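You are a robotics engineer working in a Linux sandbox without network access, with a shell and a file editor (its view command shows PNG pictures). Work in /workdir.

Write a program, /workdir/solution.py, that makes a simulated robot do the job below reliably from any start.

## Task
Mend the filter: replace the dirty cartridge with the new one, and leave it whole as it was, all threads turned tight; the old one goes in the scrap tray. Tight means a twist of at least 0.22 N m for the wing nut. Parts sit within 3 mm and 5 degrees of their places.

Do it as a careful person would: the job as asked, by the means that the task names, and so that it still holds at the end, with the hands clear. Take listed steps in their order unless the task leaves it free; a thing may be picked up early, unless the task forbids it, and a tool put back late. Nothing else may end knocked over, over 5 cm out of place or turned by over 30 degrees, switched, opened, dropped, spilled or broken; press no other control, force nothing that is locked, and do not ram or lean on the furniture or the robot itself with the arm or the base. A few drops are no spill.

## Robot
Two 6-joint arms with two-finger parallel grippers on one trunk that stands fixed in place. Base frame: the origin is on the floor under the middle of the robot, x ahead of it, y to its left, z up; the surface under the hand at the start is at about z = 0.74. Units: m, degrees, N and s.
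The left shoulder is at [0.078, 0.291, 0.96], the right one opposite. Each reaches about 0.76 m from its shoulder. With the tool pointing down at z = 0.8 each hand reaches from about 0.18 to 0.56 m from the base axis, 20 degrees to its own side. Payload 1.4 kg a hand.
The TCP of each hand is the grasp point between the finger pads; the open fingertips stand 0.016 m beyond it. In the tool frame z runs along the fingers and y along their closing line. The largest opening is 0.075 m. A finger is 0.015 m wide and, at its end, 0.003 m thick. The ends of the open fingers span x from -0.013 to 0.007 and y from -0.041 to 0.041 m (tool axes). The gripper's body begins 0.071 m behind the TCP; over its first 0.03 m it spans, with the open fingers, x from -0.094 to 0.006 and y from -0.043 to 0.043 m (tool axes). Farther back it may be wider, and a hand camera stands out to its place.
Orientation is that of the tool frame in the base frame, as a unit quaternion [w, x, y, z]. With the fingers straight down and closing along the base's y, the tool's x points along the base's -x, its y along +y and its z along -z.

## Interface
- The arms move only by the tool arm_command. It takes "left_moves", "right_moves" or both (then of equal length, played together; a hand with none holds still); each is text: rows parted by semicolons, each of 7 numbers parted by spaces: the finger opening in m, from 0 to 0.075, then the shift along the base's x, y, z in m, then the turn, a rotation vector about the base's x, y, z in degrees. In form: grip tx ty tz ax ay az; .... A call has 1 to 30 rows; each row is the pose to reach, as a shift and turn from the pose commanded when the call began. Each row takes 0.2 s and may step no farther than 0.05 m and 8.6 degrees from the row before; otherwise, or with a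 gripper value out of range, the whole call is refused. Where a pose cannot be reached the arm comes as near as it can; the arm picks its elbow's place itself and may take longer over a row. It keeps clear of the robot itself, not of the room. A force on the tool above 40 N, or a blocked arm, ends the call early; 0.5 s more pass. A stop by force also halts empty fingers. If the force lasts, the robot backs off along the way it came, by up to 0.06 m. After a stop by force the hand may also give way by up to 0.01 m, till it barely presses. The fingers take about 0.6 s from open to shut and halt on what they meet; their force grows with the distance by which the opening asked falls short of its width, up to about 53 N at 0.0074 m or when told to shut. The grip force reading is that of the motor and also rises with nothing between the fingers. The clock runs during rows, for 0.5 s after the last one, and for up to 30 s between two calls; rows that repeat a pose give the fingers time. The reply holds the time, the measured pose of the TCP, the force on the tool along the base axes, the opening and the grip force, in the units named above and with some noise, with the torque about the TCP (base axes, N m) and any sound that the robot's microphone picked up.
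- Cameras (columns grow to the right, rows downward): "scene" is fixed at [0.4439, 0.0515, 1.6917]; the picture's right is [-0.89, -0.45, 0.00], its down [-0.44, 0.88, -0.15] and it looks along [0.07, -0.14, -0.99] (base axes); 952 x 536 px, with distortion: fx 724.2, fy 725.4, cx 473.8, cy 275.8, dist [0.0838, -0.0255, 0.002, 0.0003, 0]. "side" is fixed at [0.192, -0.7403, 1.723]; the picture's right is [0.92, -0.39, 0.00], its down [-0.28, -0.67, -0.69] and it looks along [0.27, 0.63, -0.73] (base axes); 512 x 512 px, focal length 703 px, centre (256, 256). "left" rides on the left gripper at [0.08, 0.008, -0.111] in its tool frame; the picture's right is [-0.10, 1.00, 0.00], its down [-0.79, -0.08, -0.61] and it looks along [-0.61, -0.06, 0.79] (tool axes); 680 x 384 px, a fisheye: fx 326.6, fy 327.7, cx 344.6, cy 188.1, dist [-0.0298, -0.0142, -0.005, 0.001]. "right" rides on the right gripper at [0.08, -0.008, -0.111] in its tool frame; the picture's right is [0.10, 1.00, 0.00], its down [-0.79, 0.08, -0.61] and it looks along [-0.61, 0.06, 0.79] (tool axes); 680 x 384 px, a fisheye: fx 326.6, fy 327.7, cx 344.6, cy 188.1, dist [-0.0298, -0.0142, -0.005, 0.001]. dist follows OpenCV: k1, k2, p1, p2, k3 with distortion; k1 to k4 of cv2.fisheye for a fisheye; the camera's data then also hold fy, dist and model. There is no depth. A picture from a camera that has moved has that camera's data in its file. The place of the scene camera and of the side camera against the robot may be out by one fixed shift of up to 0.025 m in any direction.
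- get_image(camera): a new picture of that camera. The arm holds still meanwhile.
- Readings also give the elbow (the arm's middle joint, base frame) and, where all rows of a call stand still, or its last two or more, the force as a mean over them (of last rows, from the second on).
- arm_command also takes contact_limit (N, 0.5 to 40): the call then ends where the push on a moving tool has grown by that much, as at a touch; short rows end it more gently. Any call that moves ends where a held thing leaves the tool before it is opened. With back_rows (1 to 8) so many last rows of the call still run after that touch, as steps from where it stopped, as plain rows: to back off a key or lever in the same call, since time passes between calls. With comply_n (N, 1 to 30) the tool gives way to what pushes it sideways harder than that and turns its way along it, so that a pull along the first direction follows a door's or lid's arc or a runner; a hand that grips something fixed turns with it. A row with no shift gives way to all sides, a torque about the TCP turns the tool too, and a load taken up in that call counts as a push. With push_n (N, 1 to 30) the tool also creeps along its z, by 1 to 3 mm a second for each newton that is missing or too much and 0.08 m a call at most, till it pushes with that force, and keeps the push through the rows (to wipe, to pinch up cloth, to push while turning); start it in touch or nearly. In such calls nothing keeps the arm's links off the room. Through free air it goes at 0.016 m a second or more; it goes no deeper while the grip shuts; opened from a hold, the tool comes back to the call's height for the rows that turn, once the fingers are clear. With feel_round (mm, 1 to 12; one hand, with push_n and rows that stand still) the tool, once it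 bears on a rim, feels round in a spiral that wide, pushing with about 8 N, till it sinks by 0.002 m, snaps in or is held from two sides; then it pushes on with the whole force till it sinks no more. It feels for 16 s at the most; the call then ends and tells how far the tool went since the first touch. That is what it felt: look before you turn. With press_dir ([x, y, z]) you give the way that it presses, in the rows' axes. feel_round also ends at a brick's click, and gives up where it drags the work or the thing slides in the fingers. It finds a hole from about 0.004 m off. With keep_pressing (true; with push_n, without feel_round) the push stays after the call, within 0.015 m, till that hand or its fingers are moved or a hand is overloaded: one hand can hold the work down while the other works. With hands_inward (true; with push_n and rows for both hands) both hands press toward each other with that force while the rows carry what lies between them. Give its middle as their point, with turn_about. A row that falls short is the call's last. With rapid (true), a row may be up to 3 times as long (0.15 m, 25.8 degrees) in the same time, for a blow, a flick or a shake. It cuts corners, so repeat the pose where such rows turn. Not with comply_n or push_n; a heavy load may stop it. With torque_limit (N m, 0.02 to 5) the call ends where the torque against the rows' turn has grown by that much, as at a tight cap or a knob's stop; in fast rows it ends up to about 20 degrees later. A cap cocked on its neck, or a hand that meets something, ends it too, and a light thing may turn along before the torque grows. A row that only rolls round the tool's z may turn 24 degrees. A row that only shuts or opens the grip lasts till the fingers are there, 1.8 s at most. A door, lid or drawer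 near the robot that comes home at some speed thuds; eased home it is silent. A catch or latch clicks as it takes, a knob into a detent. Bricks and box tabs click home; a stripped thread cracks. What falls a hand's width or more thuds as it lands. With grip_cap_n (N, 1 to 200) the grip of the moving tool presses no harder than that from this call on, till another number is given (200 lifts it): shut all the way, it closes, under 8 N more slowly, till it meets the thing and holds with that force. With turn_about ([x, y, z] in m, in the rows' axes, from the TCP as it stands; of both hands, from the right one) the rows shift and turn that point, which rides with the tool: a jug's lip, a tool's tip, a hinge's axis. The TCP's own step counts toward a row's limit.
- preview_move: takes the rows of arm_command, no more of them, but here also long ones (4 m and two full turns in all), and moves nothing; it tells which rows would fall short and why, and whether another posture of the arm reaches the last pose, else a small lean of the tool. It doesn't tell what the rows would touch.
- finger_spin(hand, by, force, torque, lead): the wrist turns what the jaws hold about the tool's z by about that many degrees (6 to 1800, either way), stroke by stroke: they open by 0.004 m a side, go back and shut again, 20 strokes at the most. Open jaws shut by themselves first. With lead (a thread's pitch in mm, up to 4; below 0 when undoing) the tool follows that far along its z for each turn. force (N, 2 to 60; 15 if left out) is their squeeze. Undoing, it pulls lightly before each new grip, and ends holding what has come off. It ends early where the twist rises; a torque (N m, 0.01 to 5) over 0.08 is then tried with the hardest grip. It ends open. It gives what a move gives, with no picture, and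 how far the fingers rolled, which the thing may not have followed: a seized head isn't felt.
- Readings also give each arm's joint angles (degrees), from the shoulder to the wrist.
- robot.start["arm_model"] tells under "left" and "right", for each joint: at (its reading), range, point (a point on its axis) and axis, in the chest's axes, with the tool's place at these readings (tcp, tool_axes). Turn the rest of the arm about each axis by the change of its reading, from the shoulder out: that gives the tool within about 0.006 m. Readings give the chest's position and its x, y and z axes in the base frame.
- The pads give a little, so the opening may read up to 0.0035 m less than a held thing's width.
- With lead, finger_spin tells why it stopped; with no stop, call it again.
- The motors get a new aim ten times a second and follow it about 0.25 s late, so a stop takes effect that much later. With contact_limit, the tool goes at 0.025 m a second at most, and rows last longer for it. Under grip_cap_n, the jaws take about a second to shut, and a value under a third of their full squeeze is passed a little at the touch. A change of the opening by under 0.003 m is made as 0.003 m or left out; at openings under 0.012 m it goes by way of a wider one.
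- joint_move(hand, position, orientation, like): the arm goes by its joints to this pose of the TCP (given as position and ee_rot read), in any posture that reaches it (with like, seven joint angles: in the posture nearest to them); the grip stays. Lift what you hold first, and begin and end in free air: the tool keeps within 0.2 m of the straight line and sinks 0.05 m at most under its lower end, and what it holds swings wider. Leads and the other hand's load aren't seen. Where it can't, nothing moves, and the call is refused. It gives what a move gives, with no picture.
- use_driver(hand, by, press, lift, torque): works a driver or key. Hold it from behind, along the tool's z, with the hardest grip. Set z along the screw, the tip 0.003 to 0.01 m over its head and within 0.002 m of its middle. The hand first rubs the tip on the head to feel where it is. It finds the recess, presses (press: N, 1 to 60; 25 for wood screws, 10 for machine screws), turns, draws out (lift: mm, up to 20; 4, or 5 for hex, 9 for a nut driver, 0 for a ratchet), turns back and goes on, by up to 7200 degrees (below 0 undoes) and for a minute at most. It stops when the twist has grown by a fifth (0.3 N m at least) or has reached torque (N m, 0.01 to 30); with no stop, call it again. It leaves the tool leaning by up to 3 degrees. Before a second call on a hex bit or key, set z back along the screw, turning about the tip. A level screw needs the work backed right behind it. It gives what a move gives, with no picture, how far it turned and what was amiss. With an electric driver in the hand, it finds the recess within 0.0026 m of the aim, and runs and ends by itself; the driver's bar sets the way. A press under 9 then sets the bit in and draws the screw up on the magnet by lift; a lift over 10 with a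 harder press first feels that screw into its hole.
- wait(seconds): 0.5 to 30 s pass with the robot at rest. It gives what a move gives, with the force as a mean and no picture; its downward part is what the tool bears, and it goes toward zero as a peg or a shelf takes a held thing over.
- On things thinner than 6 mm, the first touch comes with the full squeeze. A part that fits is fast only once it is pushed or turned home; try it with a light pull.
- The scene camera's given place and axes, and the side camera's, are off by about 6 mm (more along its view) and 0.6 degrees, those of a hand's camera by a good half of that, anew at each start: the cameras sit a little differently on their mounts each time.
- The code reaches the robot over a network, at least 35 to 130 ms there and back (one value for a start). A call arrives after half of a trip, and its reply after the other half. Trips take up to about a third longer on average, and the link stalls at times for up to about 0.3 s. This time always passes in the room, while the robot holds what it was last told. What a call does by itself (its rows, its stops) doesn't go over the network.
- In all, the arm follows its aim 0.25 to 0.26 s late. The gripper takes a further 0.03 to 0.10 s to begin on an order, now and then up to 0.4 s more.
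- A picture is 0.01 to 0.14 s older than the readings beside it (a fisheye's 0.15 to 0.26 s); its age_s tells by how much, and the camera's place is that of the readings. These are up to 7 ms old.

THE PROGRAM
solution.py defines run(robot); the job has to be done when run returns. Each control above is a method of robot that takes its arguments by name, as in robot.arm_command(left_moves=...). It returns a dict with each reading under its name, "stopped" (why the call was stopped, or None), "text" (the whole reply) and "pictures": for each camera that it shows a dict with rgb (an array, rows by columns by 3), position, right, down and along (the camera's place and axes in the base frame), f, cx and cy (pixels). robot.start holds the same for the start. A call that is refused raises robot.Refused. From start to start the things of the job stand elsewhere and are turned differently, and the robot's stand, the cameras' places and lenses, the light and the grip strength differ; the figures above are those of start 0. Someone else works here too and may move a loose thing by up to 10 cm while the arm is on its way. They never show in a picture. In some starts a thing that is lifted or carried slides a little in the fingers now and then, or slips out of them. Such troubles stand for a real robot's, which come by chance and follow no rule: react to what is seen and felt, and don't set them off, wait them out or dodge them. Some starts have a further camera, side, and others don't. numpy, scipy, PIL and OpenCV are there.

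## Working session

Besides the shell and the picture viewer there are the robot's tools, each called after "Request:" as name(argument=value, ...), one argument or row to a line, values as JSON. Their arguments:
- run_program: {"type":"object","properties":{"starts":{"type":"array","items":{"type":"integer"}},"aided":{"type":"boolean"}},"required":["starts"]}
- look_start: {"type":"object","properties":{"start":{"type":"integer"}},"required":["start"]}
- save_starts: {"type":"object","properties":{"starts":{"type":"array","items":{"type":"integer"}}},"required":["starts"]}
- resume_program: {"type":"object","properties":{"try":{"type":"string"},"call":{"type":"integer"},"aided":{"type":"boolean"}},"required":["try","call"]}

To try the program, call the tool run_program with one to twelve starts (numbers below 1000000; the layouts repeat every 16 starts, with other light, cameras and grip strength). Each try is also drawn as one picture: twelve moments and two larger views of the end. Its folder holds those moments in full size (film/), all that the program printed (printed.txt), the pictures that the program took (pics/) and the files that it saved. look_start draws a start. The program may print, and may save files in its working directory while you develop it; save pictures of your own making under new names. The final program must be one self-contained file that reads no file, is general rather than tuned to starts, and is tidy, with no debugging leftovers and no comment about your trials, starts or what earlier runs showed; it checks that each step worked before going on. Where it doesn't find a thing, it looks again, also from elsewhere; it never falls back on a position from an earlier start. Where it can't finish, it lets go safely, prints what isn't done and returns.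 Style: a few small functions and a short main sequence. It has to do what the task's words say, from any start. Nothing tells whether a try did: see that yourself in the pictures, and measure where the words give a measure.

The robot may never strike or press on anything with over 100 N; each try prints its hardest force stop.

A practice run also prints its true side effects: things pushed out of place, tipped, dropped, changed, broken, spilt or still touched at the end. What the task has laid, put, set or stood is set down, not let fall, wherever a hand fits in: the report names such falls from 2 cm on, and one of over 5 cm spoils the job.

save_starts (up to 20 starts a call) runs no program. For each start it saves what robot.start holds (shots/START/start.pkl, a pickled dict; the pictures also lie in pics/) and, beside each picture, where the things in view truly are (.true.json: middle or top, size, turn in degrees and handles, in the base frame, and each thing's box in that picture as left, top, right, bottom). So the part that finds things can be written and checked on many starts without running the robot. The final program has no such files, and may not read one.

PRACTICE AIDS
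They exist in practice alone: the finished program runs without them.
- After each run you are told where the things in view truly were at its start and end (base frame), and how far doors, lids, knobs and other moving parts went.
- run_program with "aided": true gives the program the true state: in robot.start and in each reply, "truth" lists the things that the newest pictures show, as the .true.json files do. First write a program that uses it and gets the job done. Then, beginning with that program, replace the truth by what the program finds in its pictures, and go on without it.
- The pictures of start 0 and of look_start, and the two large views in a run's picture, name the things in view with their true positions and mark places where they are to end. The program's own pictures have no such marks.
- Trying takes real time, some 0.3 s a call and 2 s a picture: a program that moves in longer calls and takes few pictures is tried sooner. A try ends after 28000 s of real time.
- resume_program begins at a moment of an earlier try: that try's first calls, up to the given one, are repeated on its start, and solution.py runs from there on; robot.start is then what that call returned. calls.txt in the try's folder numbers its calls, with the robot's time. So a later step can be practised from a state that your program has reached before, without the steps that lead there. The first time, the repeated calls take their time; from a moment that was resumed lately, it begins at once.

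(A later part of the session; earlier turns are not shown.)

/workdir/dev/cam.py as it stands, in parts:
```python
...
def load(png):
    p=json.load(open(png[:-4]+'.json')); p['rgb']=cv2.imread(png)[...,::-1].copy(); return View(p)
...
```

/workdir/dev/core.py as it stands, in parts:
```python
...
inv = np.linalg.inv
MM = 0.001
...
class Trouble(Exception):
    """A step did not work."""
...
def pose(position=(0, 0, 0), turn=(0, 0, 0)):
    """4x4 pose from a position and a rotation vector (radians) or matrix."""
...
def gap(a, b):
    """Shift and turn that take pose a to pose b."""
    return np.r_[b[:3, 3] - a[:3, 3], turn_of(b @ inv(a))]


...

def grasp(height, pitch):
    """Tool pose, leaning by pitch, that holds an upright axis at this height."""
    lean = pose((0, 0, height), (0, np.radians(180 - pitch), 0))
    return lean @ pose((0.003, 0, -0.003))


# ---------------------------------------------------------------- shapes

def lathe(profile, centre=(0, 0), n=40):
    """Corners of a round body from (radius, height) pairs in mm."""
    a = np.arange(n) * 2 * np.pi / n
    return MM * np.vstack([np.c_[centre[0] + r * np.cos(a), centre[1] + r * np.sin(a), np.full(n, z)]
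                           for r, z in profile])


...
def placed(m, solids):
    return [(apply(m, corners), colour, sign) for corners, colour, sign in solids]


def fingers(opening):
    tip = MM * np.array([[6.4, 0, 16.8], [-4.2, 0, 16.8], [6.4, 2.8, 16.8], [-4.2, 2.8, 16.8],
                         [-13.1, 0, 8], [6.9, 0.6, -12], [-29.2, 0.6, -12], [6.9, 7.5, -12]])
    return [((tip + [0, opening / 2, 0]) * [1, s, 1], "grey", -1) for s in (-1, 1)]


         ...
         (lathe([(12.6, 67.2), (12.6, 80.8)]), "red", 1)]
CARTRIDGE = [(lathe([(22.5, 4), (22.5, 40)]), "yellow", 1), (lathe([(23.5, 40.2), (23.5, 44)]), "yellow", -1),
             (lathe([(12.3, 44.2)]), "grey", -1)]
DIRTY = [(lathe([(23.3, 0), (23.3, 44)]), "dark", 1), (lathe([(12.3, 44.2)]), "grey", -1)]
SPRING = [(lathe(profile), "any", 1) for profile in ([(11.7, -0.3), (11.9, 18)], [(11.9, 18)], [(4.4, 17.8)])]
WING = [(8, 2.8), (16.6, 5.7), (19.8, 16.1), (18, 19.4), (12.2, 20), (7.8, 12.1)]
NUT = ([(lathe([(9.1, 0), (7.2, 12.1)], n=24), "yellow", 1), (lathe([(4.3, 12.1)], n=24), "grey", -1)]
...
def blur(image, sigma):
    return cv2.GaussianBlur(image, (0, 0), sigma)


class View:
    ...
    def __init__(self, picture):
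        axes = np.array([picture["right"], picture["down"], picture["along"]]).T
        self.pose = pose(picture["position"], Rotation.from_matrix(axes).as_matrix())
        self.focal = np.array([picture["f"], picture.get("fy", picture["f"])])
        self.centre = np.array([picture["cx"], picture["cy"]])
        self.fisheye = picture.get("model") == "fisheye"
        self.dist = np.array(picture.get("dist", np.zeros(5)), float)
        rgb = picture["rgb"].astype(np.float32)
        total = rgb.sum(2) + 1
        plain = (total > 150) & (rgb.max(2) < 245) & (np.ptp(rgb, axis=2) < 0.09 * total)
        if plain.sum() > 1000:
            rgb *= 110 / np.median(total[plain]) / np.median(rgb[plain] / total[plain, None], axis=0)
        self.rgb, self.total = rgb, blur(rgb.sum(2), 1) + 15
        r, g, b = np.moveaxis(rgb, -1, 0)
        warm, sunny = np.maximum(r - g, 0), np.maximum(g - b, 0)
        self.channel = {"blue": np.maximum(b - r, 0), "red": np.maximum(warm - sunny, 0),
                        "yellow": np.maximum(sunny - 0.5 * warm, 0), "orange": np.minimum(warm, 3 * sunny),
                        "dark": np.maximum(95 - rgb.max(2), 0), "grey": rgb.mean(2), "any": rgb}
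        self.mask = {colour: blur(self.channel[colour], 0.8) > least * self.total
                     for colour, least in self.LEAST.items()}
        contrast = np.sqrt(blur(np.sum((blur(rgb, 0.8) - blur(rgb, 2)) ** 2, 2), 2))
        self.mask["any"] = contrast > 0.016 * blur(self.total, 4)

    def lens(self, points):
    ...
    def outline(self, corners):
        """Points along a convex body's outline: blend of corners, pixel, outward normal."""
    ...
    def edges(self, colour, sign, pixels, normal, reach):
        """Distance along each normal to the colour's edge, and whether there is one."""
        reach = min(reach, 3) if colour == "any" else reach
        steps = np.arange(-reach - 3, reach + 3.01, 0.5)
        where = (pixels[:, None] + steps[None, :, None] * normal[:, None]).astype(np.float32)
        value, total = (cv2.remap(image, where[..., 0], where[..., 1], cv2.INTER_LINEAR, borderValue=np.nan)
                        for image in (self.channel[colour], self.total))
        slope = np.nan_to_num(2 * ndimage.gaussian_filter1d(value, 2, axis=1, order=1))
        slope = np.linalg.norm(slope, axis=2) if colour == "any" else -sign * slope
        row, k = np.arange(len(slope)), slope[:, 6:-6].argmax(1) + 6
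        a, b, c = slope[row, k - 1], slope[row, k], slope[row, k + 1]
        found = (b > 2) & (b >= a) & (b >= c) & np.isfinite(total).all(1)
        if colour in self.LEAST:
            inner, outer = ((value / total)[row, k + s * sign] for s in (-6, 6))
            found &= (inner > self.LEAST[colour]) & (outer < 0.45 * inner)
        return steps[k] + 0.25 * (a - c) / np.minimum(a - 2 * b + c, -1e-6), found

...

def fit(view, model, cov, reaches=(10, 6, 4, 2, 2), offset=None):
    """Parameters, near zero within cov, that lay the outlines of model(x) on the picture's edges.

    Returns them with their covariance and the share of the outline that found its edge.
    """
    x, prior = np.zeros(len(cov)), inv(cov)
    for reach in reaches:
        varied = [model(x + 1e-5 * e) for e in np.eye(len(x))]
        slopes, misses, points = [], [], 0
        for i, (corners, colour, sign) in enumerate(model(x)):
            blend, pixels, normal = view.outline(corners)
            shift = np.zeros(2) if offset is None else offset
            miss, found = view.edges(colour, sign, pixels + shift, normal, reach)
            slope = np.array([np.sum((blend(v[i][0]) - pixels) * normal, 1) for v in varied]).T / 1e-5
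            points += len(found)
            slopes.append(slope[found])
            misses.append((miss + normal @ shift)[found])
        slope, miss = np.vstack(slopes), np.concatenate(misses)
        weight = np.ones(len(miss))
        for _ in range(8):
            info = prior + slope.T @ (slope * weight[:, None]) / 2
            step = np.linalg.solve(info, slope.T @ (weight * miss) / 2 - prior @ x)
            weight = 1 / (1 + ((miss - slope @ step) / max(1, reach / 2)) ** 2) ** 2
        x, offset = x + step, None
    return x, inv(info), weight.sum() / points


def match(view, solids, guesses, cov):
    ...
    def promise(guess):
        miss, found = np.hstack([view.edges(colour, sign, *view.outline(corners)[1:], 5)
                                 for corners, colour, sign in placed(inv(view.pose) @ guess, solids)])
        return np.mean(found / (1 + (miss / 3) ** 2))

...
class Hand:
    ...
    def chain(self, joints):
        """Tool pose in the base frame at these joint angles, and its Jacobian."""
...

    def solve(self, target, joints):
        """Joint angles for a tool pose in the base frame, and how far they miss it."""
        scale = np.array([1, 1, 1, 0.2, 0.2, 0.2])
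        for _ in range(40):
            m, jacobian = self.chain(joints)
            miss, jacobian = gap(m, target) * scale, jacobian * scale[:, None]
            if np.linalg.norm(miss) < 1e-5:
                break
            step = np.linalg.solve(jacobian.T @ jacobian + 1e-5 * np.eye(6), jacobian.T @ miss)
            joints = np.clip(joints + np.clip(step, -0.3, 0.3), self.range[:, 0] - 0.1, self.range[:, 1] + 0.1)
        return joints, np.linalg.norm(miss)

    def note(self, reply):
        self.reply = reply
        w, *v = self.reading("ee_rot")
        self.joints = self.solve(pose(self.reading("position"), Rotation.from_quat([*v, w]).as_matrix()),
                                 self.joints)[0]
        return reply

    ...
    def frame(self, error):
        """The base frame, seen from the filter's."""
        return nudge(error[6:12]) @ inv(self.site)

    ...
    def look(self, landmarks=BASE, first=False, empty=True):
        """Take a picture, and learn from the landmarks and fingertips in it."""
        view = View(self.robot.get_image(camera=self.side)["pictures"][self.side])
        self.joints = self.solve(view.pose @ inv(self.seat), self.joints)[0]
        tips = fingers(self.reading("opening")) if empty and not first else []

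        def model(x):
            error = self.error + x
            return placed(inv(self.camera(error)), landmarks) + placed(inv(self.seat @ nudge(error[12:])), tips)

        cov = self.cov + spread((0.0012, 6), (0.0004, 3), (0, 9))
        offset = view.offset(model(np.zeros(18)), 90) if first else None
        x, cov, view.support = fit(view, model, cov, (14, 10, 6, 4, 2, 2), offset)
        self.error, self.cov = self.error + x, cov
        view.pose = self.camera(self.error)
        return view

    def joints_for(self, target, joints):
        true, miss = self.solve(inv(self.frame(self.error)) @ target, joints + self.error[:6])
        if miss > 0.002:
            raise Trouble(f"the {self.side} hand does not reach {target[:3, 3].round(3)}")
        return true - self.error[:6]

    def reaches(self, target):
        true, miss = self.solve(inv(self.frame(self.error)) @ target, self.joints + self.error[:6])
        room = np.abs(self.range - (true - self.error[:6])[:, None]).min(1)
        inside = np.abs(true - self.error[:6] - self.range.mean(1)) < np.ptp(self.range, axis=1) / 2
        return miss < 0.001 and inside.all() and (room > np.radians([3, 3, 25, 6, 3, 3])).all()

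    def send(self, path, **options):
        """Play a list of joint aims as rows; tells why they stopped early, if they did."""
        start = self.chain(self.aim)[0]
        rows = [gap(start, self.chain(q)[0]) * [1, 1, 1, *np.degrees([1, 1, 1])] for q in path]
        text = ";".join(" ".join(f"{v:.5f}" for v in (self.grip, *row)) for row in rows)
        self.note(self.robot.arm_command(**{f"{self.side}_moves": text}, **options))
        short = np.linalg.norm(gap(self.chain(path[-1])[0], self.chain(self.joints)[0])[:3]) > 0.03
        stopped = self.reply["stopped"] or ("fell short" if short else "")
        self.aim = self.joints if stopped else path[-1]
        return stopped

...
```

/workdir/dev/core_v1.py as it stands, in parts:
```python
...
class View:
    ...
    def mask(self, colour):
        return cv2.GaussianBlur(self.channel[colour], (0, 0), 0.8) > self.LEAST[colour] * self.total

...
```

View /tmp/m.png

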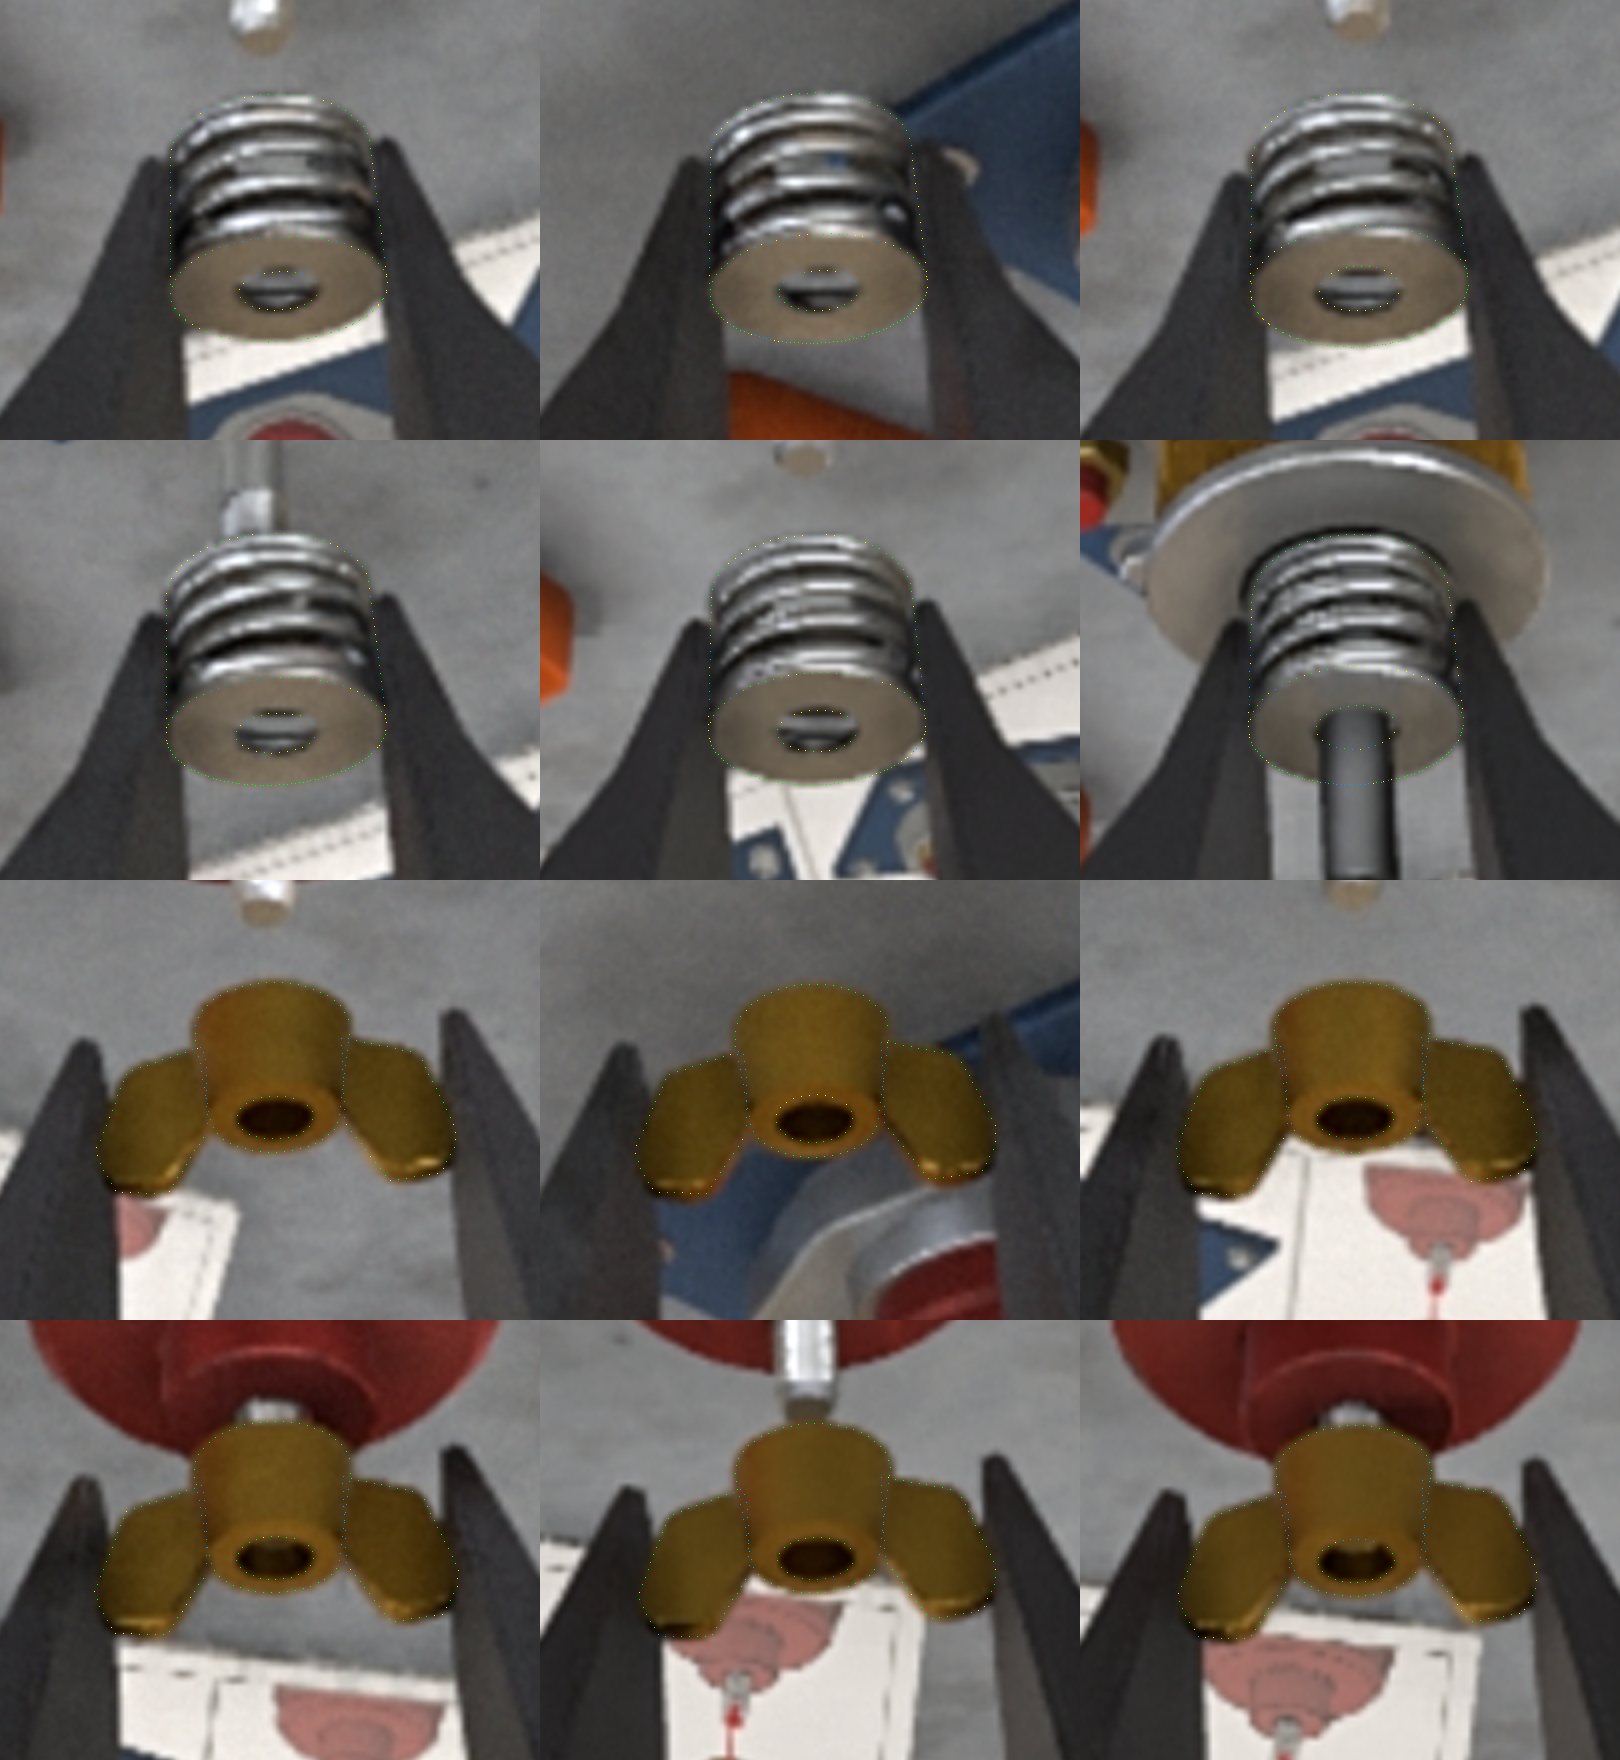

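```bash
cd /workdir/dev; cp core.py core_v3.py; cp job.py job_v2.py; cp dbg.py dbg_v2.py; python3 - <<'E'
s=open('core.py').read()
def rep(a,b):
    global s
    assert s.count(a)==1,(s.count(a),a)
    s=s.replace(a,b)
rep('''def grasp(height, pitch):
    """Tool pose, leaning by pitch, that holds an upright axis at this height."""
    lean = pose((0, 0, height), (0, np.radians(180 - pitch), 0))
    return lean @ pose((0.003, 0, -0.003))
''','''def tipped(height, angle):
    """A turn by this angle about the y axis at this height."""
    return pose((0, 0, height), (0, np.radians(angle), 0)) @ pose((0, 0, -height))


def grasp(height, pitch, depth=0.003):
    """Tool pose, leaning by pitch, that holds an upright axis at this height, so far beyond the TCP."""
    return pose((0, 0, height), (0, np.radians(180 - pitch), 0)) @ pose((0.0035 - depth / 6, 0, -depth))


def yaw_of(m):
    """Yaw of a part or a tool, by its y axis."""
    return np.degrees(np.arctan2(-m[0, 1], m[1, 1]))
''')
rep('''# ---------------------------------------------------------------- shapes
''','''# ---------------------------------------------------------------- shapes
# A shape is a list of convex solids: (corners, colour, sign). The sign is 1 where the colour
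# lies inside the outline, -1 where it lies outside, and 0 where no edge may be seen.
''')
rep('''def fingers(opening):''','''def both_ends(height, marks):
    return marks + placed(tipped(MM * height / 2, 180), marks)


def in_sight(corners):
    """False for a flat mark, given in the camera's frame, that faces away."""
    normal = np.cross(corners[1] - corners[0], corners[2] - corners[1])
    depth = corners @ normal / np.linalg.norm(normal)
    return np.ptp(depth) > 1e-6 or depth[0] < -0.15 * np.linalg.norm(corners[0])


def gripper(opening):
    """Points on the fingers, the body and the camera, and along the camera's line of sight."""
    blades = [(x, s * (opening / 2 + thick), z) for s in (-1, 1)
              for back, thick, z in MM * np.array([(-4, 3, 17), (-29, 8, -12), (-60, 10, -40), (-94, 12, -71)])
              for x in np.linspace(back, 0.007, 5)]
    body = [(x, y, -0.071) for x in np.linspace(-0.094, 0.006, 5) for y in np.linspace(-0.043, 0.043, 5)]
    camera = [(0.1 * k, y * k, -0.1 * k) for k in (0.4, 0.6, 0.8, 1) for y in (-0.03, 0, 0.03)]
    return np.array(blades + body + camera)


def fingers(opening):''')
rep('''CARTRIDGE = [(lathe([(22.5, 4), (22.5, 40)]), "yellow", 1), (lathe([(23.5, 40.2), (23.5, 44)]), "yellow", -1),
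             (lathe([(12.3, 44.2)]), "grey", -1)]
DIRTY = [(lathe([(23.3, 0), (23.3, 44)]), "dark", 1), (lathe([(12.3, 44.2)]), "grey", -1)]
SPRING = [(lathe(profile), "any", 1) for profile in ([(11.7, -0.3), (11.9, 18)], [(11.9, 18)], [(4.4, 17.8)])]
''','''BORE = [(lathe([(12.3, 44.2)]), "grey", -1)]
CARTRIDGE = ([(lathe([(22.5, 4), (22.5, 40)]), "yellow", 1)]
             + both_ends(44, BORE + [(lathe([(23.5, 40.2)]), "yellow", -1)]))
DIRTY = [(lathe([(23.3, 0), (23.3, 44)]), "dark", 1)] + both_ends(44, BORE)
SPRING = ([(lathe([(11.45, 0), (11.65, 17.8)]), "steel", 1), (lathe([(4.3, 17.6)]), "steel", 1),
           (lathe([(8, 17.8)]), "steel", 0), (lathe([(8.7, 0.5)])[::-1], "steel", 1)]
          + both_ends(17.8, [(lathe([(11.65, 17.8)]), "steel", 1)]))
''')
rep('''"grey": rgb.mean(2), "any": rgb}''','''"grey": rgb.mean(2), "steel": rgb}''')
rep('''        self.mask["any"] = contrast > 0.016 * blur(self.total, 4)
''','''        coloured = np.any([self.mask[colour] for colour in ("blue", "red", "yellow", "orange")], axis=0)
        self.mask["busy"] = contrast > 0.016 * blur(self.total, 4)
        self.mask["steel"] = self.mask["busy"] & (blur(coloured.astype(np.float32), 4) < 0.06)
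''')
rep('''        reach = min(reach, 3) if colour == "any" else reach''','''        reach = min(reach, 1 + 2 * sign) if colour == "steel" else reach''')
rep('''if colour == "any" else -sign''','''if colour == "steel" else -sign''')
rep('''        slopes, misses, points = [], [], 0
        for i, (corners, colour, sign) in enumerate(model(x)):
            blend, pixels, normal = view.outline(corners)
            shift = np.zeros(2) if offset is None else offset
            miss, found = view.edges(colour, sign, pixels + shift, normal, reach)
''','''        slopes, misses, points, blank = [], [], 0, 1
        for i, (corners, colour, sign) in enumerate(model(x)):
            if not in_sight(corners):
                continue
            blend, pixels, normal = view.outline(corners)
            miss, found = view.edges(colour, sign, pixels + offset, normal, reach)
            if sign == 0:
                blank *= 1 - found.mean()
                continue
''')
rep("reaches=(10, 6, 4, 2, 2), offset=None):","reaches, offset=(0, 0)):")
rep("normal @ shift)","normal @ offset)")
rep('''        x, offset = x + step, None
    return x, inv(info), weight.sum() / points''','''        x, offset = x + step, (0, 0)
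    return x, inv(info), blank * weight.sum() / points''')
rep('''                                 for corners, colour, sign in placed(inv(view.pose) @ guess, solids)])''','''                                 for corners, colour, sign in placed(inv(view.pose) @ guess, solids)
                                 if sign and in_sight(corners)])''')
rep("90) if first else None","90) if first else (0, 0)")
a=s.index("    def solve(self"); b=s.index("    def note(self")
s=s[:a]+'''    def solve(self, target, joints, offsets=0, margin=-6):
        """Joint angles, this many degrees within their ranges, for a tool pose in the base frame, and their miss.

        Where a joint runs out, the place is kept and the orientation gives way.
        """
        low, high = self.range[:, 0] + np.radians(margin), self.range[:, 1] - np.radians(margin)
        scale = np.array([1, 1, 1, 0.02, 0.02, 0.02])
        for _ in range(40):
            m, jacobian = self.chain(joints + offsets)
            miss, jacobian = gap(m, target), jacobian * scale[:, None]
            free = np.ones(6)
            for _ in range(2):
                step = np.linalg.solve((jacobian * free).T @ (jacobian * free) + 1e-6 * np.eye(6),
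                                       (jacobian * free).T @ (miss * scale))
                free[(joints <= low) & (step < 0) | (joints >= high) & (step > 0)] = 0
            joints = np.clip(joints + step / max(1, np.abs(step).max() / 0.3), low, high)
            if np.abs(step).max() < 1e-4:
                break
        return joints, miss

'''+s[b:]
a=s.index("    def joints_for(self"); b=s.index("    def send(self")
s=s[:a]+'''    def joints_for(self, target, joints):
        joints, miss = self.solve(inv(self.frame(self.error)) @ target, joints, self.error[:6], 1)
        if np.linalg.norm(miss[:3]) > 0.01:
            raise Trouble(f"the {self.side} hand does not reach {target[:3, 3].round(3)}")
        return joints

    def reaches(self, target):
        miss = self.solve(inv(self.frame(self.error)) @ target, self.zero, self.error[:6], [3, 3, 25, 6, 3, 3])[1]
        return np.abs(miss).max() < 0.001

'''+s[b:]
open('core.py','w').write(s)
E
python3 - <<'E'
import pickle
s=pickle.load(open('/workdir/shots/0/start.pkl','rb'))
print(s['arm_model']['left'])
E
```

```text
{'at': [27.49, 10.31, 0.0, 82.53, 85.81, 90.19, 27.32], 'range': [[-148.0, 173.0], [-88.0, 118.0], [0.0, 0.0], [2.0, 175.0], [-88.0, 88.0], [2.0, 178.0], [-118.0, 118.0]], 'point': [[0.06, 0.3, -0.0409], [0.0777, 0.2907, 0.0], [0.0777, 0.2907, 0.0], [0.1196, 0.2689, 0.2597], [0.3393, 0.1546, 0.3075], [0.3759, 0.1356, 0.2345], [0.3417, 0.1535, 0.1983]], 'axis': [[0.0, 0.0, -1.0], [0.4616, 0.8871, 0.0], [0.0, 0.0, 0.0], [0.4616, 0.8871, 0.0], [0.4616, 0.8871, 0.0], [0.8868, -0.4615, 0.0236], [-0.0224, 0.008, 0.9997]], 'slides': [False, False, False, False, False, False, False], 'tcp': [0.3006, 0.1526, 0.0663], 'tool_axes': [[-0.9997, 0.0029, -0.0225], [0.0031, 1.0, -0.0079], [0.0224, -0.008, -0.9997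]]}
```

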